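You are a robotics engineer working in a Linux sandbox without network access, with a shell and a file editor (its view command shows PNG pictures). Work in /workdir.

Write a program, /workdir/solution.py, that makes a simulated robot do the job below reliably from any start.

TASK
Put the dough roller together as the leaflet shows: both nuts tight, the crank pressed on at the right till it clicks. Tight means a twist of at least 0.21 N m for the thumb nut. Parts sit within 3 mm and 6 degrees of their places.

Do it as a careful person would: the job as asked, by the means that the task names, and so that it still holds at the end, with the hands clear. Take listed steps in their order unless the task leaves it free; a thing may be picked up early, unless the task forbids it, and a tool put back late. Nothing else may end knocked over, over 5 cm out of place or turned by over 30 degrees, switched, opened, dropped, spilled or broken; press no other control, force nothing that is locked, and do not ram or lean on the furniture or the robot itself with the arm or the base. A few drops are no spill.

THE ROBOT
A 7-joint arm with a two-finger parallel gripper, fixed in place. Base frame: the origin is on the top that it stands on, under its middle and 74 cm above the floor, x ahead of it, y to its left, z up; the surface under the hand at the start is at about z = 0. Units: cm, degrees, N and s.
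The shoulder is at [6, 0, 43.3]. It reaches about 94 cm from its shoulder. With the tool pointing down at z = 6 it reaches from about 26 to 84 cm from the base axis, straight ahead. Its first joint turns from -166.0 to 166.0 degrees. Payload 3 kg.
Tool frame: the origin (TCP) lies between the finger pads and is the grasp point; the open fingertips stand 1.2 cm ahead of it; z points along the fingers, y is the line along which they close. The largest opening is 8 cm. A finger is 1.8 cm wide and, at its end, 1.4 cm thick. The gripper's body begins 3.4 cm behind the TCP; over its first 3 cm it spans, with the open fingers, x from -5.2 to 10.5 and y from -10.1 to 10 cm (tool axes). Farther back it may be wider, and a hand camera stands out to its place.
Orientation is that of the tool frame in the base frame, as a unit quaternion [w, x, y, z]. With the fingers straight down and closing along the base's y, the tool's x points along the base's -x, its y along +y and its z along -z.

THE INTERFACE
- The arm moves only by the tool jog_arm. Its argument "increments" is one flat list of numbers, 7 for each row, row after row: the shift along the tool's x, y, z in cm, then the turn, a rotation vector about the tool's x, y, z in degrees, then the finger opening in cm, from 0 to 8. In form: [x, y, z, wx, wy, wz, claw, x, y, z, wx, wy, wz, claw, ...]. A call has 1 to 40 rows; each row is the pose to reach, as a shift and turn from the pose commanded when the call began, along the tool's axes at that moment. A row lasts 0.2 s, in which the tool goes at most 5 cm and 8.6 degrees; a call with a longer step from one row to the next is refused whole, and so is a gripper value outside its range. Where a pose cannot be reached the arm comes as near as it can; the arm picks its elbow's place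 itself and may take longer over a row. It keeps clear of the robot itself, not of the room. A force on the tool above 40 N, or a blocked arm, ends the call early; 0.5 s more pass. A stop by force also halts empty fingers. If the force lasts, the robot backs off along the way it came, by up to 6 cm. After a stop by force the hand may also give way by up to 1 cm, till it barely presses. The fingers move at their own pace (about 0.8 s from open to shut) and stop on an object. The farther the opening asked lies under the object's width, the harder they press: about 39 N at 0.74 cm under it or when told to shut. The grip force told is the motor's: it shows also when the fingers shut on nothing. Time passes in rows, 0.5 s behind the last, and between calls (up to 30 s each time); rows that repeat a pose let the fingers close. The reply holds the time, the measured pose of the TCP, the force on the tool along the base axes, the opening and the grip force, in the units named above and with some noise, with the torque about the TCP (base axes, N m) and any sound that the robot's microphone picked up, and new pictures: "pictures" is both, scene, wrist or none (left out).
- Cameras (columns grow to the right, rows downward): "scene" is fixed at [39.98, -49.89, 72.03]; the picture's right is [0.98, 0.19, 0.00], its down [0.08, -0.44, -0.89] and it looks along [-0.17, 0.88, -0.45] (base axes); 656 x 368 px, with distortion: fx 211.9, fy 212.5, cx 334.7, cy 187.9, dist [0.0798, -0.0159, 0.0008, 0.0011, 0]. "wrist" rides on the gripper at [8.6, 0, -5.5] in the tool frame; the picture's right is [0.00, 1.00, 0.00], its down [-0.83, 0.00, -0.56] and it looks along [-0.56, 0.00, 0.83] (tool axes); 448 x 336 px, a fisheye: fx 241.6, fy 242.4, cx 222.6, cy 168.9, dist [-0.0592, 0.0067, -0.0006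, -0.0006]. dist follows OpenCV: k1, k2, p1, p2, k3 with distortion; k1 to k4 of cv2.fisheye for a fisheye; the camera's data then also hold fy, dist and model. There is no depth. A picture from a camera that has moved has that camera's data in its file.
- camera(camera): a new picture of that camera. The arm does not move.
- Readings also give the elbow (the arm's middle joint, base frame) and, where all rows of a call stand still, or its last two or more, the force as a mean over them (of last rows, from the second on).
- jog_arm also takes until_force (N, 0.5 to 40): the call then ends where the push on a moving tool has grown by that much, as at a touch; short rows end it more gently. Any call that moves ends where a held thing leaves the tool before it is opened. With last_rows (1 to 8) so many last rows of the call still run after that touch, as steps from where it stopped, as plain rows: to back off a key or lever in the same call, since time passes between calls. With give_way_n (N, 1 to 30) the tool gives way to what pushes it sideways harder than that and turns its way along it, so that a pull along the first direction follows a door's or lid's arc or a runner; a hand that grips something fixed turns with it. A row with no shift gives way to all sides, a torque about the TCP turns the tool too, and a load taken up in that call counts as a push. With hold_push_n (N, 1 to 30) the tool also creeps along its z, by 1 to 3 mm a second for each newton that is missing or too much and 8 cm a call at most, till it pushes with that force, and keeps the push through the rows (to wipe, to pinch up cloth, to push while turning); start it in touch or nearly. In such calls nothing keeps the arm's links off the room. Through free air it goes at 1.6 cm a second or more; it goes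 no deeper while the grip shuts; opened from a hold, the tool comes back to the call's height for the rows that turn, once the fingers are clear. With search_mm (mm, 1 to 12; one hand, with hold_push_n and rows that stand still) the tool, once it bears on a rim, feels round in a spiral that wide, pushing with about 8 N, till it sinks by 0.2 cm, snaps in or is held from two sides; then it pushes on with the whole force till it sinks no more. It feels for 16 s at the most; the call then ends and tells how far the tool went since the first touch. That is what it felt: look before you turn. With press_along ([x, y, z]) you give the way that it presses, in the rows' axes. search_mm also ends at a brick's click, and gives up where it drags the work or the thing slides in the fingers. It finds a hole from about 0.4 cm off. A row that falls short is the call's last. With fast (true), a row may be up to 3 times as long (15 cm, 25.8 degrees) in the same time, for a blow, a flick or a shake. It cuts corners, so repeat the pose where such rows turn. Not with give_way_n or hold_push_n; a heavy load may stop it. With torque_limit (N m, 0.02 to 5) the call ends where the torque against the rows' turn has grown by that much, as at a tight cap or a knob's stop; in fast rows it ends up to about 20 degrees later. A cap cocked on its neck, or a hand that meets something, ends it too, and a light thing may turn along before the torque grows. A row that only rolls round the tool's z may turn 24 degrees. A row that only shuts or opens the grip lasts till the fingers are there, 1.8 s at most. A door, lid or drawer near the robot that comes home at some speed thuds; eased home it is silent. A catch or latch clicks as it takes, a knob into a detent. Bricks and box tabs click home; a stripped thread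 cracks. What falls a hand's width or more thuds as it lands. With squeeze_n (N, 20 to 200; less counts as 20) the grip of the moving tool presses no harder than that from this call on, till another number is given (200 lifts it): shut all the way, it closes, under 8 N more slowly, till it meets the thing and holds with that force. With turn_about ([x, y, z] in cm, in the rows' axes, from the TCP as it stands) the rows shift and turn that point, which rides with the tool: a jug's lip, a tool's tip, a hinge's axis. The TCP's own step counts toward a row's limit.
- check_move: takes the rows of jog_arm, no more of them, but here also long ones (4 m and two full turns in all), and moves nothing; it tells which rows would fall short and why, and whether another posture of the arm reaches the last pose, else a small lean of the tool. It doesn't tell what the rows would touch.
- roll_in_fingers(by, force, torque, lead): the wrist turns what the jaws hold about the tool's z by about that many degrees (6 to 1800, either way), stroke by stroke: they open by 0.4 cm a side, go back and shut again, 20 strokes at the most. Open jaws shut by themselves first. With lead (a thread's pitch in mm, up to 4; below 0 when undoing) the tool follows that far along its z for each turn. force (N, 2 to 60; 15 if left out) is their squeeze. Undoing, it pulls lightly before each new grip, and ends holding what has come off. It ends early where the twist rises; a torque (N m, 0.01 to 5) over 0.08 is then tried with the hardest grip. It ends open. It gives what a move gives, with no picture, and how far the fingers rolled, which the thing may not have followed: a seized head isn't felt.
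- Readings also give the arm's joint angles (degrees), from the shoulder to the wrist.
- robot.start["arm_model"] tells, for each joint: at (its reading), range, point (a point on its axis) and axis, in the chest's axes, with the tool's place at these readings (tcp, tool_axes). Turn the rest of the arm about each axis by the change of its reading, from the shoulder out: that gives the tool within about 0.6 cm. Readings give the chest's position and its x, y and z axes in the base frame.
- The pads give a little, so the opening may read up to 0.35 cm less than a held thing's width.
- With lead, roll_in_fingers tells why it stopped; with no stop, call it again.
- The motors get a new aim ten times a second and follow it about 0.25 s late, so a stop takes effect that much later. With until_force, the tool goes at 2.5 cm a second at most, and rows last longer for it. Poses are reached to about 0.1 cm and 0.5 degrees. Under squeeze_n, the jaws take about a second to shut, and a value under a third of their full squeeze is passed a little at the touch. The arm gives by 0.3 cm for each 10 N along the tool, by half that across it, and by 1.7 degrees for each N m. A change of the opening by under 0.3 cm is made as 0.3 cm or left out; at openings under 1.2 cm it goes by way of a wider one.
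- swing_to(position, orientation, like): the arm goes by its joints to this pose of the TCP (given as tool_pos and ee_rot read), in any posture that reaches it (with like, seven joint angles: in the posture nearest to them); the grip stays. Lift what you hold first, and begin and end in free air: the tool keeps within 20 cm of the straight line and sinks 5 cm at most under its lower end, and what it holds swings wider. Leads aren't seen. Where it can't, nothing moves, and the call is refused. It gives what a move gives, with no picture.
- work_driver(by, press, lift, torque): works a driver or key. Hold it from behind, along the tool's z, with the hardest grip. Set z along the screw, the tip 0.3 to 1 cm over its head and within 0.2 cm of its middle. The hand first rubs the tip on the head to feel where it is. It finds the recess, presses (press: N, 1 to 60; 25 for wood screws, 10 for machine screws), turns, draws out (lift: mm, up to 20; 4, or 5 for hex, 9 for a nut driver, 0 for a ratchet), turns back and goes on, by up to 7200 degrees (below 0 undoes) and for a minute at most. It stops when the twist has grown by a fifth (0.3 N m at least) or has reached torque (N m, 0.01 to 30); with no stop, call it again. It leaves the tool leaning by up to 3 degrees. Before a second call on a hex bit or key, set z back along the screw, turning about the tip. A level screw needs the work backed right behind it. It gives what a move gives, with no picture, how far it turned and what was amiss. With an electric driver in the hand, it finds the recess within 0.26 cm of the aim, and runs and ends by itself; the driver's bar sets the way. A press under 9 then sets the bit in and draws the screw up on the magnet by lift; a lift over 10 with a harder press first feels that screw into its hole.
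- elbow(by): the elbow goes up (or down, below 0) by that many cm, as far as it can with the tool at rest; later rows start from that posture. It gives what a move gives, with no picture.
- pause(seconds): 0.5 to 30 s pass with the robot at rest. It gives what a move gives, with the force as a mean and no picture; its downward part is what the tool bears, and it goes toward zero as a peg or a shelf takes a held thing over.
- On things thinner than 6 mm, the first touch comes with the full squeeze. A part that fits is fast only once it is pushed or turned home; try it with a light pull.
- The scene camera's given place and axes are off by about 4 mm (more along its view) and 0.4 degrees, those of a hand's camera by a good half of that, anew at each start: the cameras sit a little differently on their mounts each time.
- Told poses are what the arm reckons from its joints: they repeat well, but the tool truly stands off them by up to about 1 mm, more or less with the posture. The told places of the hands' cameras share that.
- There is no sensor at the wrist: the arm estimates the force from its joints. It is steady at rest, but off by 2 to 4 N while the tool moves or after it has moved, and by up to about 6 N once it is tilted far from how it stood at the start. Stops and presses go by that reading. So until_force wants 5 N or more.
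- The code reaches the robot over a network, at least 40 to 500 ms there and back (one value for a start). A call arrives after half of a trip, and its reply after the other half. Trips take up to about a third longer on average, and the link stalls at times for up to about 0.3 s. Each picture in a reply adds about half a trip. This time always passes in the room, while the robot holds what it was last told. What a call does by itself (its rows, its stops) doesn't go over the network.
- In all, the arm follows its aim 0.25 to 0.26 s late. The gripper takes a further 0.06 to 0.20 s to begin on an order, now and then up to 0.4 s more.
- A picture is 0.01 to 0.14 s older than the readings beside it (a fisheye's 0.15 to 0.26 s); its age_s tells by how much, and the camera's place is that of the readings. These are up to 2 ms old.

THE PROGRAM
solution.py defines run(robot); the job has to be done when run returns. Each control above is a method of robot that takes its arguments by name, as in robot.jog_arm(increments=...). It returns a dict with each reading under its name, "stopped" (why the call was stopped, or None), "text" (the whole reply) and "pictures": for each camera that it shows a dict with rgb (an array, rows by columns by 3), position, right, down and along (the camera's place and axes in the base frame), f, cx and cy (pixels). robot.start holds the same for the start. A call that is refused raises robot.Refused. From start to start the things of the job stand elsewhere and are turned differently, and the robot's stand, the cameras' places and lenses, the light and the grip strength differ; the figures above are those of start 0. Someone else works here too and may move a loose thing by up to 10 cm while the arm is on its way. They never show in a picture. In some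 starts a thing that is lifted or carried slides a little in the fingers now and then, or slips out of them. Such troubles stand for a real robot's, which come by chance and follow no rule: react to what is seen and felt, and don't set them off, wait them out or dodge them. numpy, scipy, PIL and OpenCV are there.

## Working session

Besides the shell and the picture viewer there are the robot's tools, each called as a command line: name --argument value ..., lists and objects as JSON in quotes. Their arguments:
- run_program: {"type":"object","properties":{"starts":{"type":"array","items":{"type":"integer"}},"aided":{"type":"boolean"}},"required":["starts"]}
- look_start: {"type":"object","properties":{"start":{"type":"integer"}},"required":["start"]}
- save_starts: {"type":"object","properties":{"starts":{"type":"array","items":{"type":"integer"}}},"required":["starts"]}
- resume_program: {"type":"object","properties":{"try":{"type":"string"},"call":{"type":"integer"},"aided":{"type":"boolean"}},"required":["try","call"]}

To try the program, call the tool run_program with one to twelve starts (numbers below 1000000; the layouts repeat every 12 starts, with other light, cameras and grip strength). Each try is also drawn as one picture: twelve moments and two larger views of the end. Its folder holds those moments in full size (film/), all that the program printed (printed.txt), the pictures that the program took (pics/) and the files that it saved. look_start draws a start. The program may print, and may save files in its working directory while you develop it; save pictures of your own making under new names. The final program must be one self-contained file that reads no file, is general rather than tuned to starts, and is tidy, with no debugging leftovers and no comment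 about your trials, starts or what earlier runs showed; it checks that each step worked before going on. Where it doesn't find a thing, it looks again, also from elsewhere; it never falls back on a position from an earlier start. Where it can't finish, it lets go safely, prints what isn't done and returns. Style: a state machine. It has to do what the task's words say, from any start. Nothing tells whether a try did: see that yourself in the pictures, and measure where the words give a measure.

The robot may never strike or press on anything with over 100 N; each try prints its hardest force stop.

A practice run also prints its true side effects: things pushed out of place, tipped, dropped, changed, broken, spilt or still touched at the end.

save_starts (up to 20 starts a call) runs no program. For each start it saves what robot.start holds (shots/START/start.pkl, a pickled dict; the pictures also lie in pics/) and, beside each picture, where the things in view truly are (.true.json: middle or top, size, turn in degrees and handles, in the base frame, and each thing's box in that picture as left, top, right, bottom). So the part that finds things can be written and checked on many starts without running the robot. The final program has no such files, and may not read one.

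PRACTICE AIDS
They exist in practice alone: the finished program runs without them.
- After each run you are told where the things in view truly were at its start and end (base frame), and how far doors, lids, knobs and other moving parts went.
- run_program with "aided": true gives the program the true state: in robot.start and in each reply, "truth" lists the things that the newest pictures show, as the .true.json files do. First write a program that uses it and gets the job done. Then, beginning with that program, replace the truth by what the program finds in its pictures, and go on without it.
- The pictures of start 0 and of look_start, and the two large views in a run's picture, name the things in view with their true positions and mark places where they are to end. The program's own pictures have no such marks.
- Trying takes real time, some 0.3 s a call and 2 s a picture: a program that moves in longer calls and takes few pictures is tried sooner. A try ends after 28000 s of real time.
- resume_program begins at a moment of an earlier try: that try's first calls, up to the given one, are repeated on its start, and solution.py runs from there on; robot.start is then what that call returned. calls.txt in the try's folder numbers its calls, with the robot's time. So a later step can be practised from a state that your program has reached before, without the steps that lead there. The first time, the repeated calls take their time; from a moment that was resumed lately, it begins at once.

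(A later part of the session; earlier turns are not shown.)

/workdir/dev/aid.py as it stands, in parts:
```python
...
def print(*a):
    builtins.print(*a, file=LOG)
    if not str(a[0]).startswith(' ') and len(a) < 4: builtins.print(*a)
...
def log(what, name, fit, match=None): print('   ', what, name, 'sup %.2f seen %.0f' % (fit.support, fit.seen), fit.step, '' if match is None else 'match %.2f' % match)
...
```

```bash
cd /workdir && cat src/60_job.py
```

```text
# ---------------------------------------------------------------- the job

# How far a fit may stray from what is expected (cm and degrees), and the steps that are searched beyond that.
LYING = [0.3, 0.3, 0.03, 0.05, 0.05, 4.0], {0: (0.6, 0.1), 1: (0.6, 0.1), 5: (4, 2)}
STANDING = [0.1, 0.1, 0.1, 0.06, 0.06, 0.2], {0: (0.7, 0.14), 1: (0.7, 0.14), 5: (3, 1)}
SEATED = [0.1, 0.1, 0.2, 1.0, 1.0, 1.0], {2: (1.2, 0.2)}

# Outlooks over the table: bearing from the base, distance from the robot, height and tilt of the tool.
SURVEY = (-16, 44, 32, 30), (-12, 64, 30, 12), (10, 64, 30, 12), (14, 44, 32, 30)
FARTHER = (32, 46, 38, 25), (0, 36, 32, 15), (-34, 46, 36, 25), (-26, 66, 32, 25), (0, 70, 32, 35)
# Outlooks round a point: shifts away from the robot and to its left, height, tilt and roll of the tool.
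ROUND = (0, 0, 6, 20, 0), (6, -6, 0, 0, 70), (4, -3, 0, 0, -80), (8, -2, 0, -15, 170), (3, 0, -2, 43, 0)

MOST_TROUBLES = 8


def outlook(bearing, distance, height, tilt):
    return turn(Z, bearing) @ shift(distance, 0, height) @ turn(Y, tilt) @ DOWN


def outlooks_round(point, height):
    return [shift(point[0], point[1], height) @ turn(Z, heading(point)) @ shift(x, y, z) @ turn(Y, tilt)
            @ turn(Z, roll) @ DOWN for x, y, z, tilt, roll in ROUND]


def set_back(leaflet):
    """The leaflet as an obstacle that may be grazed, for a part that lies too close to it for anything else."""
    return Thing(LEAFLET, raised(leaflet.pose, -0.8, leaflet.pose[:3, 2]))


class Job:
    """A state machine: each state is a method that returns the next one, or raises Trouble."""

    def __init__(self, robot):
        self.arm = Arm(robot)
        self.kinematics = self.arm.kinematics
        self.things, self.steps = [Thing(STAND, np.eye(4))], leaflet_steps()
        self.bearing = heading(self.arm.pose[:3, 3])
        self.hue = self.base = self.table = None
        self.step = self.thing = self.grip = self.take = self.leave = self.place = None
        self.held = self.in_hand = self.way_out = self.lost_at = None
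        self.troubles = 0

    def run(self):
        state = self.find_base
        while state:
            state = self.advance(state)

    def advance(self, state):
        try:
            return state()
        except Trouble as trouble:
            print(f"Trouble in '{state.__name__}': {trouble}")
            self.troubles += 1
            return self.give_up if self.troubles > MOST_TROUBLES else self.recover

    # ---- what is known

    def others(self, *left_out):
        return [t for t in self.things if t not in left_out and t is not self.held]

    def bodies(self, *left_out):
        bodies = [t.body for t in self.others(*left_out)]
        if self.held and self.held not in left_out:
            bodies.append((self.held.kind.shape, self.arm.pose @ self.in_hand))
        return bodies

    def missing(self):
        counts = {kind: count - sum(t.kind is kind for t in self.things) for kind, count in KIT.items()}
        return {kind: count for kind, count in counts.items() if count > 0}

    def built(self):
        return [t for t in self.things if t.seated or t is self.base]

    def forget(self, thing, point):
        self.things.remove(thing)
        self.lost_at = point

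    def seat(self):
        """The pose in which the part is to end, with the base where it was last seen."""
        return self.base.pose @ self.place

    def spots(self, thing):
        """Free spots of the table for a thing, the handiest first."""
        cloud = Room(self.others(thing)).cloud[:2, ::3].T
        spots = [(p, np.linalg.norm(cloud - p, axis=1).min()) for p in grid(steps(-90, 90, 4), steps(-90, 90, 4))
                 if cv2.pointPolygonTest(self.table, tuple(p), True) > 1]
        spots.sort(key=lambda s: abs(np.linalg.norm(s[0]) - 58) / 4 - min(s[1], 11))
        return [np.r_[p, 0] for p, _ in spots[:6]]

    def plan(self, things):
        """The best way to bring a part for the step to its place, or first to a spot of the table."""
        planners = [Planner(self.kinematics, things, t) for t in things if t.kind is self.step.kind and not t.seated]
        best = None
        for planner in planners:
            best = planner.direct(self.step, self.base.pose, planner.thing.pose, best.cost if best else np.inf) or best
        for planner in planners:
            if best is None or (best.grip.cost > 2.5 and best.final):
                staged = planner.staged(self.step, self.base.pose, self.spots(planner.thing))
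                best = staged if staged and (best is None or staged.cost < best.cost + 1) else best
        return best

    # ---- moving and looking

    def must(self, stopped):
        if stopped:
            raise Trouble(stopped)

    def travel(self, joints, claw=None):
        """Brings the hand and its load to a posture, round everything that is known. False if there is no way."""
        arm = self.arm
        load = self.held and (self.held.kind.shape, self.in_hand)
        hand = hand_shape(round(max(claw or 0, arm.width), 1), True)
        nearby = apart(arm.pose, self.kinematics.forward(joints)[0])[0] < 5
        way = route(self.kinematics, Room(self.others()), arm.joints, joints, hand, load,
                    36 if self.base is None else 0 if nearby else 16)
        if way is None:
            return False
        up, across, down = way
        self.way_out = None
        self.must(arm.through(up, pace=1.5) or arm.swing(across))
        self.way_out = arm.aim
        if claw is not None and abs(claw - arm.width) > 0.3:
            arm.grip(claw)
        self.must(arm.through(down, pace=0.5, until_force=10))
        return True

    def go_to(self, stop, claw=None):
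        if not self.travel(stop.joints, claw):
            raise Trouble("there is no free way")
        self.way_out = self.arm.aim

    def look(self):
        view = self.arm.look()
        return view if self.hue is None else tint(view, self.hue)

    def tour(self, poses):
        """Views from those of the poses that the hand gets to."""
        views = []
        for pose in poses:
            joints = self.kinematics.solve(pose)
            if joints is not None and self.travel(joints, None if self.held else OPEN):
                views.append(self.look())
                if self.held:
                    views[-1].hand.append((self.held.kind.shape, views[-1].tool @ self.in_hand))
        return views

    def overlook(self, outlooks):
        views = self.tour([outlook(self.bearing + aside, *rest) for aside, *rest in outlooks])
        if not views:
            raise Trouble("there is no free way to look over the table")
        return views

    def locate(self, thing, views):
        """Fits a lying thing near its last known pose; tells whether it is there."""
        others = self.bodies(thing, self.held)
        fit = settle([thing.body], views, others, shift(*thing.middle), *LYING)
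        match = outline_match(thing.kind.shape, fit.move @ thing.pose, views, others)
        log("locate", thing.kind.name, fit, match)
        if fit.support < 0.35 or match < 0.25:
            return False
        thing.pose = fit.move @ thing.pose
        return True

    def locate_base(self, views):
        """The same for the base with all that is built on it."""
        firm = [t for t in self.built() if t.kind in (BASE, BLOCK, TOP, BAR)]
        fit = settle([t.body for t in firm], views, self.bodies(*firm), self.base.pose @ shift(z=8), *STANDING)
        log("base", "", fit)
        if fit.support < 0.4:
            return False
        self.move_base(fit.move)
        return True

    def move_base(self, move):
        for thing in self.built():
            thing.pose = move @ thing.pose

    def locate_held(self, view):
        """Finds how the part lies in the fingers; tells whether that is seen well."""
        if not self.holding():
            raise Trouble(f"the {self.held.kind.name} has left the fingers")
        fit, pose = in_fingers(self.held.kind.shape, view.tool @ self.in_hand, view, self.bodies(self.held))
        log("held", self.held.kind.name, fit, as_step(inverse(view.tool) @ pose @ inverse(self.in_hand))[4])
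        if fit.support > 0.45:
            self.in_hand = inverse(view.tool) @ pose
        return fit.support > 0.45

    def holding(self):
        return self.arm.width > max(0.5 * self.grip.width, self.grip.width - 0.7)

    def let_go(self, claw):
        self.held.pose = self.arm.pose @ self.in_hand
        self.held = None
        self.arm.aim = self.arm.pose
        self.arm.grip(claw)

    def take_stock(self, views):
        """Forgets the things that the views miss in their places, and looks in them for what is missing."""
        centre = apply(turn(Z, self.bearing), (54, 0, 0))
        if not self.locate_base(views):
            whole = machine(self.built(), self.base.pose)
            for found in find(whole, whole.rests, 1, views, self.others(*self.built()), centre, 35):
                self.move_base(found.pose @ inverse(self.base.pose))
        for thing in self.others(*self.built()):
            if thing.kind in KIT and not self.locate(thing, views):
                self.forget(thing, self.lost_at if thing.kind is REST else thing.middle)
        for kind, count in self.missing().items():
            rests = kind.rests if self.table is not None else kind.rests[:1]
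            self.things += find(kind, rests, count, views, self.others(), centre, 48)

    # ---- states: getting to know the table

    def find_base(self):
        views = []
        for aside in (0, -28, 28, -56, 56, -84, 84):
            views += self.overlook([(aside, 46, 38, 28)])
            hue = table_hue(views)
            for base in find(BASE, BASE.rests, 1, [tint(v, hue) for v in views], self.things, np.zeros(3), 85):
                self.bearing = heading(base.middle)
                return self.survey
        raise Trouble("the base is not found")

    def survey(self):
        views = self.overlook(SURVEY)
        self.hue = table_hue(views)
        views = [tint(view, self.hue) for view in views]
        for kind, count in self.missing().items():
            self.things += find(kind, kind.rests[:1], count, views, self.things, apply(turn(Z, self.bearing), 54 * X), 48)
        self.base = next((t for t in self.things if t.kind is BASE), None)
        if self.base is None:
            self.things = self.things[:1]
            raise Trouble("the base is not found")
        self.table = cv2.convexHull(np.float32([t.middle[:2] for t in self.things if t.kind not in (STAND, LEAFLET)]))
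        close = self.tour(outlooks_round(self.base.middle, 22))
        marks = [t for t in self.things if t.kind in (BASE, BLOCK, TOP)]
        self.arm.mount, poses = calibrate(close, [t.body for t in marks], self.arm.mount)
        note("mount", as_step(self.arm.mount))
        for thing, pose in zip(marks, poses):
            thing.pose = pose
        for view in views:
            view.remount(self.arm.mount)
        self.base.pose = right_way_round(BASE, self.base.pose, close, self.bodies(self.base))
        self.take_stock(views + close[:1])
        return self.search if set(self.missing()) - {REST} else self.choose

    def search(self):
        """Looks over the table anew, and from more and more places while something is missing."""
        views = self.overlook(SURVEY)
        self.take_stock(views)
        for poses in (outlooks_round(self.base.middle if self.lost_at is None else self.lost_at, 18),
                      [outlook(self.bearing + aside, *rest) for aside, *rest in FARTHER]):
            if set(self.missing()) - {REST}:
                views += self.tour(poses)
                self.take_stock(views)
        return self.carry if self.held else self.choose

    # ---- states: bringing a part

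    def choose(self):
        """Takes up the first open step of the leaflet and plans it."""
        self.step = next((s for s in self.steps if not s.done), None)
        if self.step is None:
            return self.park
        if self.step.part:
            self.thing = self.step.part
            return self.screw
        plan = self.plan(self.things) or self.plan([set_back(t) if t.kind is LEAFLET else t for t in self.things])
        if plan is None:
            raise Trouble(f"no {self.step.kind.name} is {'found' if self.step.kind in self.missing() else 'to be gripped'}")
        log_plan(self.step, plan)
        self.thing, self.grip, self.take, self.leave = plan.thing, plan.grip, plan.take, plan.leave
        self.place = inverse(self.base.pose) @ plan.leave.pose if plan.final else None
        return self.approach

    def approach(self):
        self.go_to(self.take, self.take.claw)
        if not self.locate(self.thing, [self.look()]):
            raise Trouble(f"the {self.thing.kind.name} is not where it was")
        return self.choose if apart(self.thing.pose, self.take.pose)[0] > 0.8 else self.grasp

    def grasp(self):
        arm, thing, grip = self.arm, self.thing, self.grip
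        tool = thing.pose @ grip.pose @ shift(y=self.take.aside)
        thing.failed_grips.append(grip.pose)
        self.must(arm.through([shift(*self.take.out * 0.8) @ tool, tool], pace=0.4, until_force=8))
        arm.grip(0.0)
        note("width", arm.width, grip.width, arm.reading["finger_force"])
        if not -0.45 < arm.width - grip.width < 0.25:
            raise Trouble(f"the fingers did not shut on the {thing.kind.name} as they should")
        self.held, self.in_hand = thing, inverse(grip.pose)
        self.must(arm.through([shift(*self.take.out * 0.8) @ tool, self.way_out], pace=0.5, until_force=14))
        self.locate_held(self.look())
        thing.failed_grips.pop()
        return self.carry

    def carry(self):
        """Takes the part before its place, or over a spot of the table if it is held unfit for that."""
        planner = Planner(self.kinematics, self.things, self.held)
        grip = Grip(inverse(self.in_hand), self.grip.width, 0)
        if self.place is not None and self.troubles % 3 == 0 < self.troubles:
            self.held.failed_grips.append(self.grip.pose)
            self.place = self.leave = None
        elif self.place is not None and (self.troubles or np.any(np.greater(apart(grip.pose, self.grip.pose), (0.4, 5)))):
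            self.leave = planner.in_place(self.step, self.base.pose, grip)
            self.place = self.leave and inverse(self.base.pose) @ self.leave.pose
        self.leave = self.leave or planner.anywhere(grip, self.spots(self.held))
        if self.leave is None:
            raise Trouble(f"there is no place for the {self.held.kind.name}")
        self.grip = grip
        self.go_to(self.leave)
        return self.lay_down if self.place is None else self.align

    def lay_down(self):
        arm, leave = self.arm, self.leave
        self.locate_held(self.look())
        tool = leave.pose @ inverse(self.in_hand)
        arm.through([shift(*leave.out * 0.8) @ tool, tool, raised(tool, -0.2)], pace=0.3, until_force=6)
        self.let_go(leave.claw)
        self.must(arm.go(self.way_out, pace=1.0))
        if not self.locate(self.thing, [self.look()]):
            raise Trouble(f"the {self.thing.kind.name} does not lie as it was laid")
        return self.choose

    # ---- states: building it in

    def align(self):
        """Lines the part up with its place, both seen in one view."""
        for _ in range(3):
            view = self.look()
            if not self.locate_held(view):
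                self.place = self.leave = None
                return self.carry
            if not self.locate_base([view]):
                raise Trouble("the base is not where it was")
            if np.any(np.greater(apart(inverse(self.in_hand), self.grip.pose), (0.5, 6))):
                return self.carry
            before = shift(*self.leave.out) @ self.seat() @ inverse(self.in_hand)
            close = np.all(np.less(apart(before, self.arm.pose), (0.45, 2.5)))
            self.must(self.arm.go(before, pace=0.3, until_force=10))
            self.way_out = before
            if close:
                break
        return self.press if self.step.kind is CRANK else self.insert

    def left(self):
        """How far the held part still is from its place, along its way."""
        return (self.arm.pose @ self.in_hand - self.seat())[:3, 3] @ unit(self.leave.out)

    def insert(self):
        arm, short = self.arm, self.leave.short
        for _ in range(4):
            stopped = arm.go(raised(arm.aim, (short or -0.3) - self.left()), pace=0.25, until_force=7)
            note("insert", bool(stopped), (arm.pose @ self.in_hand - self.seat())[:3, 3], arm.force)
            if not self.holding():
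                self.held = None
                return self.withdraw
            if self.left() > short + 0.33:
                self.locate_held(self.look())
            if self.left() < short + 0.33:
                self.let_go(self.leave.claw)
                return self.withdraw
            arm.feel(-Z, 10, 4)
            note("felt", (arm.pose @ self.in_hand - self.seat())[:3, 3], arm.force, arm.reading["stopped"])
        raise Trouble(f"the {self.step.name} does not go in")

    def press(self):
        """Pushes the crank on till it clicks, with less force than would shift the machine."""
        arm, way = self.arm, unit(self.leave.out)
        arm.sounds.clear()
        for force in (7, 7, 11, 15):
            arm.go(raised(arm.aim, -0.1 - 0.04 * force - self.left(), way), pace=0.12, until_force=force)
            note("press", (arm.pose @ self.in_hand - self.seat())[:3, 3], arm.force)
            if not self.holding():
                break
            if any(word in sound for sound in arm.sounds for word in ("snap", "click")) and self.left() < 0.5:
                self.let_go(self.leave.claw)
                return self.withdraw
            if self.left() > 1.0:
                arm.feel(-way, 8, 3)
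        raise Trouble("the crank does not click on")

    def withdraw(self):
        arm = self.arm
        arm.grip(self.leave.claw)
        along = unit(self.leave.out)
        self.must(arm.go(raised(arm.aim, (self.way_out - arm.aim)[:3, 3] @ along, along), pace=1.0))
        return self.verify

    def verify(self):
        """Sees that the part sits in its place, from further outlooks if the first leaves a doubt."""
        thing, views = self.thing, [self.look()]
        poses = [self.seat() @ twin for twin in (thing.kind.twins if thing.kind is CRANK else [np.eye(4)])]
        thing.pose = poses[0]
        for more in ([], outlooks_round(thing.middle, 22)[:3]):
            views += self.tour(more)
            fit, pose = max(((settle([(thing.kind.shape, T)], views, self.bodies(thing), T, *SEATED), T) for T in poses),
                            key=lambda entry: entry[0].support * entry[0].seen)
            log("verify", thing.kind.name, fit)
            if fit.support > 0.4 and np.abs(fit.step[:3]).max() < 0.35 and np.abs(fit.step[3:]).max() < 5:
                thing.pose, thing.seated, self.step.part = pose, True, thing
                return self.screw if thing.kind is NUT else self.finish_step
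        self.forget(thing, thing.middle)
        raise Trouble(f"the {self.step.name} is not in its place")

    def screw(self):
        """Rolls the nut down its post till the twist rises."""
        arm, nut = self.arm, self.thing
        bottom = self.base.pose @ self.step.place @ shift(z=-THREAD_LENGTH)
        over = shift(*bottom[:3, 3]) @ shift(z=THREAD_LENGTH + 4.0) @ turn(Z, heading(bottom[:, 3])) @ DOWN
        joints = self.kinematics.solve(over)
        if joints is None or not self.travel(joints, 4.5):
            raise Trouble("there is no free way")
        self.way_out, stopped = over, None
        for _ in range(8):
            view = self.look()
            self.locate_base([view])
            bottom = self.base.pose @ self.step.place @ shift(z=-THREAD_LENGTH)
            fit = settle([nut.body], [view], self.bodies(nut), nut.pose, [0.1, 0.1, 0.4, 0.3, 0.3, 0.1], {2: (0.8, 0.1)})
            log("nut", "", fit)
            if fit.support < 0.4:
                raise Trouble("the nut is not on its post")
            nut.pose = fit.move @ nut.pose
            height = nut.pose[2, 3] - bottom[2, 3]
            note("nut height", round(height, 2), stopped, arm.reading["time"])
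            if stopped and height < 0.3:
                return self.tighten
            tool = shift(*apply(nut.pose, (0, 0, 1.5)) - over[:3, 3]) @ over
            self.must(arm.go(tool, claw=4.5, pace=0.4, until_force=8))
            if stopped:
                arm.roll(-180, 0.3)
            stopped = arm.roll(int(np.clip(3600 * height / THREAD_PITCH_MM + 540, 540, 1800)), 0.3)
            note("rolled", arm.reading.get("fingers rolled"), arm.pose[:3, 3] - tool[:3, 3])
        raise Trouble("the nut does not run down")

    def tighten(self):
        """Turns on in small steps till the twist, which one reading tells only roughly, is well over tight."""
        arm = self.arm
        arm.go(arm.aim @ turn(Z, -12), claw=4.5)
        idle = np.mean([arm.twist(3) for _ in range(4)])
        arm.grip(0.0)
        twists = [arm.twist(3) - idle for _ in range(3)]
        while np.mean(twists[-3:]) < 1.7 * TIGHT and len(twists) < 20:
            twists.append(arm.twist(3) - idle)
        note("twists", round(idle, 2), np.array(twists))
        arm.grip(4.5)
        self.must(arm.go(raised(arm.aim, 4.0), pace=1.0))
        if np.convolve(twists, np.ones(3) / 3, "valid").max() < 1.3 * TIGHT:
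            raise Trouble("the nut does not get tight")
        return self.finish_step

    def finish_step(self):
        self.step.done, self.troubles, self.lost_at = True, 0, None
        return self.choose

    # ---- states: trouble and the end

    def recover(self):
        """Backs out the way that the hand came, and looks again."""
        arm = self.arm
        if self.held and not self.holding():
            self.forget(self.held, arm.pose[:3, 3])
            self.held = None
        if not self.held and arm.claw < arm.width + 0.3 < OPEN:
            arm.grip(max(arm.width, self.grip.width if self.grip else 0) + 1.0)
        arm.go(raised(arm.aim, 3.0) if self.way_out is None else self.way_out, pace=0.5, until_force=15)
        return self.find_base if self.base is None else self.search

    def give_up(self):
        try:
            if self.held and self.holding():
                self.place = self.leave = None
                self.carry()()
        except Trouble as trouble:
            print(f"Trouble in laying down: {trouble}")
        try:
            if self.held:
                self.arm.go(raised(self.arm.aim, 1.3 - self.arm.aim[2, 3]), pace=0.4, until_force=6)
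                self.let_go(self.arm.width + 1.0)
            self.rise()
        except Trouble as trouble:
            print(f"Trouble in letting go: {trouble}")
        print("Not done:", ", ".join(s.name for s in self.steps if not s.done) or "nothing")

    def rise(self):
        self.arm.go(raised(self.arm.aim, max(28 - self.arm.aim[2, 3], 0)), pace=0.5, until_force=10)

    def park(self):
        if not self.tour([outlook(self.bearing, 50, 30, 20)]):
            self.rise()
        print("The dough roller is put together: both nuts are tight and the crank has clicked on.")


def run(robot):
    Job(robot).run()
```

```bash
cd /workdir && cat dev/aid.py dev/snap.py tmp/sub.py tmp/top.py tmp/ms.py tmp/plan.py
```

```text
# ---- dev only
import pickle
np.set_printoptions(precision=2, suppress=True, linewidth=200)
import builtins
LOG = open('log.txt', 'a', buffering=1)
def print(*a):
    builtins.print(*a, file=LOG)
    if not str(a[0]).startswith(' ') and len(a) < 4: builtins.print(*a)
def note(*a): print('   ', *a)
def log(what, name, fit, match=None): print('   ', what, name, 'sup %.2f seen %.0f' % (fit.support, fit.seen), fit.step, '' if match is None else 'match %.2f' % match)
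def log_plan(st, p):
    t = p.thing
    print(st.name, 'fin' if p.final else 'STG', 'r%.0f' % np.hypot(*t.middle[:2]), 'w', p.grip.width, p.grip.pose[:3, 3], 'lean %.0f cam%+d' % (lean(t.pose @ p.grip.pose), np.sign((t.pose @ p.grip.pose)[2, 0].round(2))), 'short', p.leave.short, 'cost %.1f %.1f %.1f' % (p.grip.cost, p.take.cost, p.leave.cost))
_look = Arm.look
def look(self):
    v = _look(self); self.count = getattr(self, 'count', 0) + 1
    job = JOB[0]
    pickle.dump(dict(pic=self.reading['pictures']['wrist'], tool=v.tool, opening=self.width, mount=self.mount, hue=job.hue, things=[(t.kind.name, self.pose @ job.in_hand if t is job.held else t.pose, t.seated, t is job.held) for t in job.things], truth=self.reading.get('truth')), open('v%03d.pkl' % self.count, 'wb'))
    print('    look', self.count, 't=%.0f' % self.reading['time'])
    return v
Arm.look = look
JOB = []
CALLS = open('moves.txt', 'a', buffering=1)
_call = Arm.call
def call(self, control, aim=None, **a):
    r = _call(self, control, aim, **a); g = self.reading; self.n = getattr(self, 'n', 0) + 1
    builtins.print(self.n, 't=%.1f' % g['time'], control, {k: v for k, v in a.items() if k not in ('increments', 'position', 'orientation', 'like')}, np.array(g['tool_pos']), 'F', np.array(g['force']), 'T', np.array(g['torque']), 'w', g['grip_width'], g['finger_force'], g.get('heard') or '', g['stopped'] or '', file=CALLS)
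    return r
Arm.call = call
KINDS = {k.name: k for k in (BASE, BLOCK, PLAIN, DRIVE, SHELF, TOP, BAR, NUT, CRANK, REST, LEAFLET, STAND)}
class P(pickle.Pickler):
    def persistent_id(self, o):
        if isinstance(o, Kind): return o.name
        if o is ROBOT[0]: return 'robot'
        if isinstance(o, type) and o.__name__ in globals() and globals()[o.__name__] is o and o.__module__.startswith('<'): return 'class ' + o.__name__
class U(pickle.Unpickler):
    def persistent_load(self, n): return ROBOT[0] if n == 'robot' else globals()[n[6:]] if n.startswith('class ') else KINDS[n]
ROBOT = []
RESUME = SNAP = None
def run(robot):
    import glob, os
    ROBOT.append(robot)
    if robot.start['time'] > 0:
        start = os.getcwd().split('_')[-1]
        f = sorted(glob.glob('/workdir/runs/%s/s_*_%s*.pkl' % SNAP))[0]
        print('resuming', f)
        job = U(open(f, 'rb')).load(); job.arm.reading = robot.start; state = getattr(job, RESUME or f.split('_', 3)[-1][:-4].split('-')[1])
    else:
        job = Job(robot); state = job.find_base
    JOB.append(job)
    n = 0
    while state:
        n += 1
        P(open('s_%.1f_%03d-%s.pkl' % (job.arm.reading['time'], n, state.__name__), 'wb')).dump(job)
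        state = job.advance(state) if hasattr(job, 'advance') else state()
import glob,sys,time,json,os
src=''.join(open(f).read() for f in sorted(glob.glob('src/[1-6]*.py')))
exec(compile(src,'<sol>','exec'))
exec(open('dev/draw.py').read())
np.set_printoptions(precision=2,suppress=True,linewidth=170)
def note(*a): print('   ', *a)
def log(what, name, fit, match=None): print('   ', what, name, 'sup %.2f seen %.0f' % (fit.support, fit.seen), fit.step, '' if match is None else 'match %.2f' % match)
def log_plan(st, p):
    t = p.thing
    print(st.name, 'fin' if p.final else 'STG', 'r%.0f' % np.hypot(*t.middle[:2]), 'w', p.grip.width, p.grip.pose[:3, 3], 'lean %.0f cam%+d' % (lean(t.pose @ p.grip.pose), np.sign((t.pose @ p.grip.pose)[2, 0].round(2))), 'short', p.leave.short,'aside',p.take.aside,'out',p.take.out, 'cost %.1f %.1f %.1f' % (p.grip.cost, p.take.cost, p.leave.cost))
class U(pickle.Unpickler):
    def persistent_load(self, n): return None if n == 'robot' else globals()[n[6:]] if n.startswith('class ') else KINDS[n]
def snap(run,n):
    job=U(open(glob.glob(f'runs/{run}/s_*_{n:03d}-*.pkl')[0],'rb')).load()
    if not hasattr(job.arm,'offset'): job.arm.offset=np.zeros(3)
    return job
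def sub(f,a,b,n=1):
    f={'g':'src/10_geometry.py','m':'src/20_models.py','f':'src/30_fit.py','d':'src/35_find.py','a':'src/40_arm.py','p':'src/50_plan.py','j':'src/60_job.py'}.get(f,f)
    s=open(f).read(); assert s.count(a)>=1,(f,a); assert n==0 or s.count(a)==1,('many',f,a); open(f,'w').write(s.replace(a,b))
exec(open('dev/snap.py').read())
def topview(things, fn, extra=(), scale=9, box=None):
    pts=np.vstack([apply(t.pose,t.kind.skin) for t in things])
    lo,hi=(pts[:,:2].min(0)-3,pts[:,:2].max(0)+3) if box is None else map(np.array,box)
    img=np.full((int((hi[0]-lo[0])*scale),int((hi[1]-lo[1])*scale),3),255,np.uint8)
    def put(P,col):
        for p in P[np.argsort(P[:,2])]:
            c=tuple(int(v*(1-min(p[2],25)/50)) for v in col)
            cv2.circle(img,(int((hi[1]-p[1])*scale),int((hi[0]-p[0])*scale)),1,c,-1)
    for t in things:
        P=apply(t.pose,t.kind.skin); put(P[P[:,2]<14], PALETTE[t.kind.shape.solids[0].colour][::-1]*0.9)
    for s,T in extra: put(apply(T,s.skin(0.6)[0]),(0,200,0))
    cv2.imwrite(fn,img)
if __name__=='__main__':
    job=snap('031_start2',97)
    for t in job.things:
        if not t.seated: print(t.kind.name,t.middle,'r %.1f'%np.hypot(*(t.middle-job.kinematics.shoulder)[:2]),'yaw %.0f'%heading(t.pose[:,0]), t.pose[:3,3])
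    topview(job.things,'tmp/a.png')
import glob,sys
for f in sorted(glob.glob('src/[1-5]*.py')): exec(open(f).read())
exec(open('dev/draw.py').read())
sc=float(sys.argv[1]); n=int(sys.argv[2]); ims=[]
for a in sys.argv[3:]:
    run,k=a.split(':'); v,th,d=loadv(run if '_' in run else '032_start'+run,int(k.rstrip('rh')))
    ims.append(draw(v,[] if k.endswith('r') else [t.body for t,e in zip(th,d['things']) if e[3] or not k.endswith('h')],sc))
cv2.imwrite('tmp/a.png',tile(ims,n))
import glob,sys,time,json
for f in sorted(glob.glob('src/[1-5]*.py')): exec(open(f).read())
exec(open('dev/draw.py').read())
np.set_printoptions(precision=1,suppress=True,linewidth=170)
for i in map(int,sys.argv[1:]):
    d,vs=survey(i); K=Kinematics(d['start'])
    things=truth_things(json.load(open(f'shots/{i}/pics/000_scene.true.json'))['things'],i)+[Thing(STAND,np.eye(4))]
    base=[t for t in things if t.kind is BASE][0]
    spots0=[t.middle*(1,1,0) for t in things if t.kind in (BLOCK,TOP)]
    q=np.array(d['start']['joint angles'])
    print('LAYOUT',i)
    for st in leaflet_steps():
        t0=time.time()
        cands=[t for t in things if t.kind is st.kind and not t.seated]
        for hop in range(3):
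            best=None
            for t in cands:
                p=Planner(K,things,t).direct(st,base.pose,t.pose,best.cost if best else np.inf)
                best=p or best
            if best is None:
                spots=sorted(spots0,key=lambda s:abs(np.linalg.norm(s)-60))
                best=Planner(K,things,cands[0]).staged(st,base.pose,spots)
            if best is None: print('   ',st.name,'NO PLAN'); break
            p=best; t=p.thing
            r1=route(K,Room(things),q,p.take.joints,hand_shape(p.take.claw,True),None,16)
            q1=K.track(raised(t.pose@p.grip.pose,2,unit(p.take.out)),p.take.joints)
            r2=route(K,Room([x for x in things if x is not t]),q1,p.leave.joints,hand_shape(p.grip.width,True),(t.kind.shape,inverse(p.grip.pose)),16)
            print('   %-26s'%st.name,'fin' if p.final else 'STG','r%.0f'%np.hypot(*t.middle[:2]),'w',p.grip.width,p.grip.pose[:3,3],'lean %.0f cam%+d'%(lean(t.pose@p.grip.pose),np.sign((t.pose@p.grip.pose)[2,0].round(2))),'short',p.leave.short,'cost %.1f %.1f %.1f'%(p.grip.cost,p.take.cost,p.leave.cost),'z',[r and round(r[0][-1][2,3]) for r in (r1,r2)],'t%.1f'%(time.time()-t0))
            t.pose=p.leave.pose; q=p.leave.joints
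            if p.final and t.kind is NUT: t.pose=t.pose@shift(z=-0.75)
            if p.final: t.seated=True; break
            cands=[t]
```

```bash
cd /workdir && ls runs | tail -20 && ls start0/pics && cat tmp/hd.py tmp/h2.py && cat dev/draw.py
```

```text
025_start0
026_start0
027_start0
028_start0
029_start0
030_start0
031_start0
031_start2
032_start12
032_start13
032_start14
032_start15
032_start16
032_start17
032_start18
032_start19
032_start20
032_start21
032_start22
032_start23
000_scene.json
000_scene.png
000_wrist.json
000_wrist.png
# data set of held looks with their nominal in-hand pose
import glob,sys,re,pickle
for f in sorted(glob.glob('src/[1-5]*.py')): exec(open(f).read())
exec(open('dev/draw.py').read())
np.set_printoptions(precision=2,suppress=True,linewidth=170)
REAL={('032_start14',24):0.76,('032_start15',57):0.79,('032_start17',58):0.77}
def episodes(run):
    look=0; fresh=False; out=[]; ins=False
    for l in open(f'runs/{run}/log.txt'):
        m=re.match(r'\s+look (\d+)',l)
        if m: look=int(m[1])
        if l.startswith('    width'): fresh=True; ins=False
        if l.startswith('    insert') or l.startswith('Trouble'): ins=True
        if l.startswith('    held') and not ins: out.append((look,fresh)); fresh=False
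    nominal=None
    for look,fresh in out:
        v,th,d=loadv(run,look); t=[t for t in th if t.held][0]
        if fresh: nominal=inverse(v.tool)@t.pose
        if (run,look) in REAL: nominal=inverse(v.tool)@raised(v.tool@nominal,-REAL[run,look])
        yield look,v,t,v.tool@nominal,[x.body for x in th if x is not t]
import pickle,numpy as np
np.set_printoptions(precision=2,suppress=True,linewidth=170)
res=pickle.load(open('tmp/h1a.pkl','rb'))+pickle.load(open('tmp/h1b.pkl','rb'))
def sc(m,mode):
    L,c,f,a,o=m.T
    if mode==0: w=L*c
    if mode==1: w=L*np.where(c,1,0.4)
    if mode==2: w=L
    if mode==3: w=L*np.where(c,1,0.5)*np.clip(a/8,0.2,1)
    return w@f/(w.sum()+5)
for mode in range(4):
    print('mode',mode)
    for name in sorted({r[2] for r in res}):
        mar=[];own=[];ids=[]
        for s,look,n,down,rows in res:
            if n!=name: continue
            v=np.array([sc(r[4],mode) for r in rows]); d=np.array([r[1][:3]@down for r in rows])
            far=np.abs(d-d[4])>0.25
            mar.append(v[4]-v[far].max()); own.append(v[4]); ids.append((s,look))
        print('  %-14s'%name,len(mar),'own',np.percentile(own,[0,10,50]),'margin',np.percentile(mar,[0,5,20,50]),ids[int(np.argmin(mar))])
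for name in sorted({r[2] for r in res}):
    S=np.array([r[4][4][1] for r in res if r[2]==name]); print('%-14s'%name,S.mean(0),S.std(0),np.abs(S).max(0))
import pickle
def q2T(p,q):
    T=shift(*p); T[:3,:3]=Rotation.from_quat([q[1],q[2],q[3],q[0]]).as_matrix(); return T
def loadview(f,mount=None,opening=8.):
    p=pickle.load(open(f,'rb')); return View(p,q2T(p['tool_pos'],p['ee_rot']),opening,mount)
def planar(x,y,yaw,z=0): return shift(x,y,z)@turn(Z,yaw)
def draw(view,bodies,sc=3,focus=None,pad=12,size=None):
    im=view.rgb[...,::-1]
    im=(255*np.clip(im/np.percentile(im,99),0,1)**.75).astype(np.uint8)
    es=[Edges(view,s,T,bodies[:i]+bodies[i+1:],2) for i,(s,T) in enumerate(bodies)]
    x0=y0=0
    if focus is not None and len(es[focus].pixels):
        px=es[focus].pixels; x0,y0=np.maximum(px.min(0)-pad,0).astype(int); x1,y1=(px.max(0)+pad).astype(int); im=im[y0:y1,x0:x1]
    if size: sc=min(size[0]/im.shape[1],size[1]/im.shape[0])
    im=cv2.resize(im,None,fx=sc,fy=sc,interpolation=cv2.INTER_CUBIC)
    for e in es:
        for p,c in zip(e.pixels,e.contrast):
            cv2.circle(im,(int(((p[0]-x0+.5)*sc-.5)*16),int(((p[1]-y0+.5)*sc-.5)*16)),14,(0,255,0) if c else (255,0,255),-1,cv2.LINE_AA,4)
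    return im
def tile(ims,n):
    h=max(i.shape[0] for i in ims); w=max(i.shape[1] for i in ims)
    ims=[cv2.copyMakeBorder(i,0,h-i.shape[0],0,w-i.shape[1],0) for i in ims]
    while len(ims)%n: ims.append(np.zeros_like(ims[0]))
    return np.vstack([np.hstack(ims[i:i+n]) for i in range(0,len(ims),n)])
def survey(i):
    import glob
    d=pickle.load(open(sorted(glob.glob(f'runs/00[89]_start{i}/survey.pkl'))[0],'rb'))
    vs=[View(p,8.,np.eye(4)) for p in d['views']]
    return d,vs
def truth_bodies(things):
    out=[]
    for t in things:
        n=t['name']; x,y,z=t['centre']; a=t['yaw']
        if n=='plain roller': T=planar(x,y,a+90,2.33)
        elif n=='drive roller': T=planar(x,y,a+90,2.33)@shift(-1.0)
        elif n=='roller crank': T=planar(x,y,a-90,1.09)@shift(-2.46,-2.75)
        else: T=planar(x,y,a)
        out.append((n,T))
    return out
LEAF={0:(43.2,43.5,4),3:(60.5,-13,-49),4:(61.4,-10,-43),5:(59.8,33.9,7),7:(65,-19.5,-36),8:(61,-11,-48),9:(7.5,60.8,46),10:(61.6,-13.8,-43),11:(49.9,32.2,2),1:(66.6,-17.2,-49),2:(67.2,-24.7,-47),6:(69.8,-22.8,-34)}
KN={'roller base':BASE,'bearing block':BLOCK,'plain roller':PLAIN,'drive roller':DRIVE,'dough shelf':SHELF,'top block':TOP,'tie bar':BAR,'thumb nut':NUT,'roller crank':CRANK,'roller rest':REST,'roller leaflet':LEAFLET}
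def truth_things(things,layout=None):
    out=[Thing(KN[n],T) for n,T in truth_bodies(things) if n!='roller leaflet']
    if layout is not None: out.append(Thing(LEAFLET,planar(*LEAF[layout])@shift(0,-10.3,0)@turn(X,54)))
    return out
KINDS={k.name:k for k in (BASE,BLOCK,PLAIN,DRIVE,SHELF,TOP,BAR,NUT,CRANK,REST,LEAFLET,STAND)}
def loadv(run,n,mount=None):
    d=pickle.load(open(f'runs/{run}/v{n:03d}.pkl','rb'))
    v=View(d['pic'],d['opening'],d['mount'] if mount is None else mount)
    th=[]
    for name,T,seated,held in d['things']:
        t=Thing(KINDS[name],T); t.seated=seated; t.held=held; th.append(t)
    return v,th,d
```

View /workdir/start0/pics/000_scene.png

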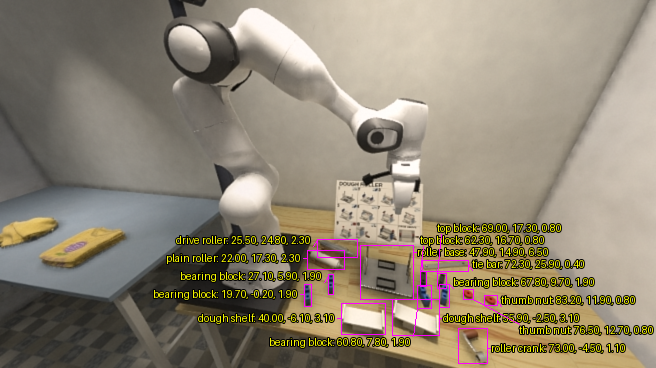

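```bash
cd /workdir && cat > tmp/ins.py <<'EOF'
import re,glob,collections
import numpy as np
np.set_printoptions(precision=2,suppress=True,linewidth=200)
D=collections.defaultdict(list);V=collections.defaultdict(list)
import sys
for f in sorted(glob.glob('runs/%s_*/log.txt'%sys.argv[1])):
    name=None;last=None;short=0;n=0
    for l in open(f):
        m=re.match(r'(\w[\w ]+) fin .* short ([\d.]+)',l)
        if m: name=m[1].replace('right ','').replace('left ','').replace('rear ','').replace('front ','');short=float(m[2]);n=0
        m=re.match(r'\s+(insert|press) (\w+ )?\[(.*?)\]',l)
        if m: last=float(m[3].split()[2])-short; n+=1
        m=re.match(r'\s+verify .* sup ([\d.]+) seen (\d+) \[(.*?)\]',l)
        if m and last is not None:
            D[name].append((last,n,short)); V[name].append([float(m[1]),float(m[2])]+list(map(float,m[3].split()))); last=None
for k in D:
    a=np.array(D[k]); v=np.array(V[k])
    print(k,len(a),'left',np.percentile(a[:,0],[0,10,50,90,100]),'tries',np.bincount(a[:,1].astype(int)),'short',np.percentile(a[:,2],[50,75,90,100]))
    print('     sup',np.percentile(v[:,0],[0,10,50]),'seen',np.percentile(v[:,1],[0,50]),'z',np.percentile(v[:,4],[0,10,50,90,100]),'xy',np.abs(v[:,2:4]).max(0),'rot',np.abs(v[:,5:]).max(0))
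EOF
python tmp/ins.py 032; grep -h -A12 "^tie bar fin" runs/032_start1[359]/log.txt | cut -c1-170 | grep -v "look\|locate\|width"
```

```text
lower bearing block 24 left [-0.07  0.01  0.07  0.11  0.16] tries [ 0 18  6] short [0.   2.72 2.72 2.72]
     sup [0.75 0.79 0.84] seen [52. 67.] z [-0.11 -0.05 -0.01  0.02  0.04] xy [0.1  0.05] rot [0.36 0.78 0.75]
plain roller 12 left [-0.03  0.03  0.06  0.16  0.26] tries [ 0 12] short [0. 0. 0. 0.]
     sup [0.66 0.68 0.72] seen [171. 192.] z [0.01 0.04 0.07 0.1  0.17] xy [0.13 0.11] rot [0.   0.4  0.29]
shelf 23 left [-0.14 -0.08 -0.04  0.    0.2 ] tries [ 0 22  1] short [0. 0. 0. 0.]
     sup [0.63 0.65 0.75] seen [107. 154.] z [-0.07 -0.05 -0.01  0.03  0.04] xy [0.11 0.08] rot [0.33 0.3  0.56]
upper bearing block 21 left [-0.07 -0.04  0.    0.06  0.09] tries [ 0 17  4] short [1.97 1.97 1.97 1.97]
     sup [0.78 0.79 0.84] seen [51. 95.] z [-0.1  -0.06 -0.04  0.01  0.04] xy [0.08 0.06] rot [0.41 0.91 0.44]
drive roller 10 left [-0.07 -0.03  0.03  0.08  0.15] tries [0 4 4 1 1] short [0. 0. 0. 0.]
     sup [0.61 0.66 0.71] seen [121. 140.] z [-0.02 -0.01  0.05  0.11  0.13] xy [0.21 0.1 ] rot [0.   0.73 0.71]
top block 20 left [-0.14 -0.07 -0.02  0.02  3.56] tries [ 0 12  8] short [0. 0. 0. 0.]
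     sup [0.13 0.63 0.81] seen [74. 90.] z [-0.07 -0.06 -0.02  0.03  0.2 ] xy [0.09 0.09] rot [0.32 0.52 0.3 ]
tie bar 9 left [-0.24 -0.21 -0.11 -0.01  0.14] tries [0 5 3 1] short [0. 0. 0. 0.]
     sup [0.75 0.78 0.84] seen [ 97. 111.] z [-0.16 -0.15 -0.1   0.02  0.28] xy [0.06 0.09] rot [0.13 0.82 0.36]
thumb nut 18 left [-0.16 -0.08 -0.01  0.05  0.13] tries [ 0 14  4] short [0. 0. 0. 0.]
     sup [0.77 0.83 0.89] seen [55. 69.] z [-0.16 -0.07 -0.    0.04  0.06] xy [0.06 0.08] rot [0.2  0.21 0.  ]
crank 7 left [-0.07 -0.06 -0.05  0.    0.  ] tries [0 7] short [0. 0. 0. 0.]
     sup [0.24 0.24 0.4 ] seen [15. 92.] z [-0.66 -0.49 -0.05  0.07  0.08] xy [0.09 0.09] rot [1.01 0.39 0.76]
tie bar fin r87 w 2.2 [-0.   -0.    1.73] lean 32 cam+1 short 0.0 cost 1.2 0.0 0.1
    held tie bar sup 0.84 seen 125 [-0.    0.03  0.01  0.06 -0.21 -0.07] match -0.21
    held tie bar sup 0.90 seen 88 [-0.03 -0.02  0.01 -0.14 -0.02  0.11] match -0.02
    base  sup 0.74 seen 125 [ 0.03  0.05 -0.03 -0.   -0.02 -0.13] 
    insert False [-0.   -0.   -0.11] [-2.5  0.   7.6]
    verify tie bar sup 0.93 seen 109 [ 0.05  0.09 -0.1  -0.13 -0.33  0.36] 
right thumb nut fin r82 w 2.92 [0.   0.   1.45] lean 0 cam+0 short 0.0 cost 0.2 0.2 0.0
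--
tie bar fin r87 w 2.2 [ 0.  -0.   1.7] lean 22 cam+1 short 0.0 cost 1.0 0.0 0.1
    held tie bar sup 0.90 seen 123 [-0.01  0.04  0.16  0.14 -0.64 -0.19] match -0.64
    held tie bar sup 0.81 seen 84 [ 0.02 -0.02  0.06 -0.07 -0.56  0.09] match -0.56
    base  sup 0.74 seen 142 [ 0.13  0.03 -0.01 -0.   -0.01 -0.03] 
    insert True [-0.01 -0.02  2.36] [ 0.6  2.9 -0.4]
    held tie bar sup 0.82 seen 83 [-0.01  0.    0.04  0.04 -0.4  -0.04] match -0.40
    felt [-0.02 -0.01  0.61] [ 0.6  3.9 -0.9] stopped in row 10: it sank and bears again, or is held from two sides; the commanded pose is now the measured one
--
tie bar fin r83 w 2.2 [ 0.  -0.   1.6] lean 12 cam+1 short 0.0 cost 0.8 0.0 0.1
Trouble in 'grasp': stopped in row 18: the force on the tool changed by as much as was asked; the commanded pose now lies on the row's line, as far along as the tool got
    base  sup 0.62 seen 1014 [-0.07 -0.03  0.02 -0.01  0.01  0.01] 
--
tie bar fin r90 w 2.2 [-4.  -0.   1.7] lean 22 cam+1 short 0.0 cost 1.8 0.0 0.1
    held tie bar sup 0.84 seen 128 [-0.09  0.05  0.08  0.08 -0.44 -0.16] match -0.44
    held tie bar sup 0.77 seen 80 [-0.06 -0.01  0.02 -0.05 -0.64  0.09] match -0.64
    base  sup 0.67 seen 105 [-0.01  0.04 -0.06 -0.   -0.01 -0.02] 
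    insert True [ 0.04 -0.06  0.83] [ 0.8  0.2 -2.6]
    held tie bar sup 0.80 seen 74 [-0.02  0.    0.02 -0.   -0.59 -0.01] match -0.59
    felt [ 0.19 -0.1   0.14] [-0.4  0.8  1.7] stopped in row 10: it sank and bears again, or is held from two sides; the commanded pose is now the measured one
```

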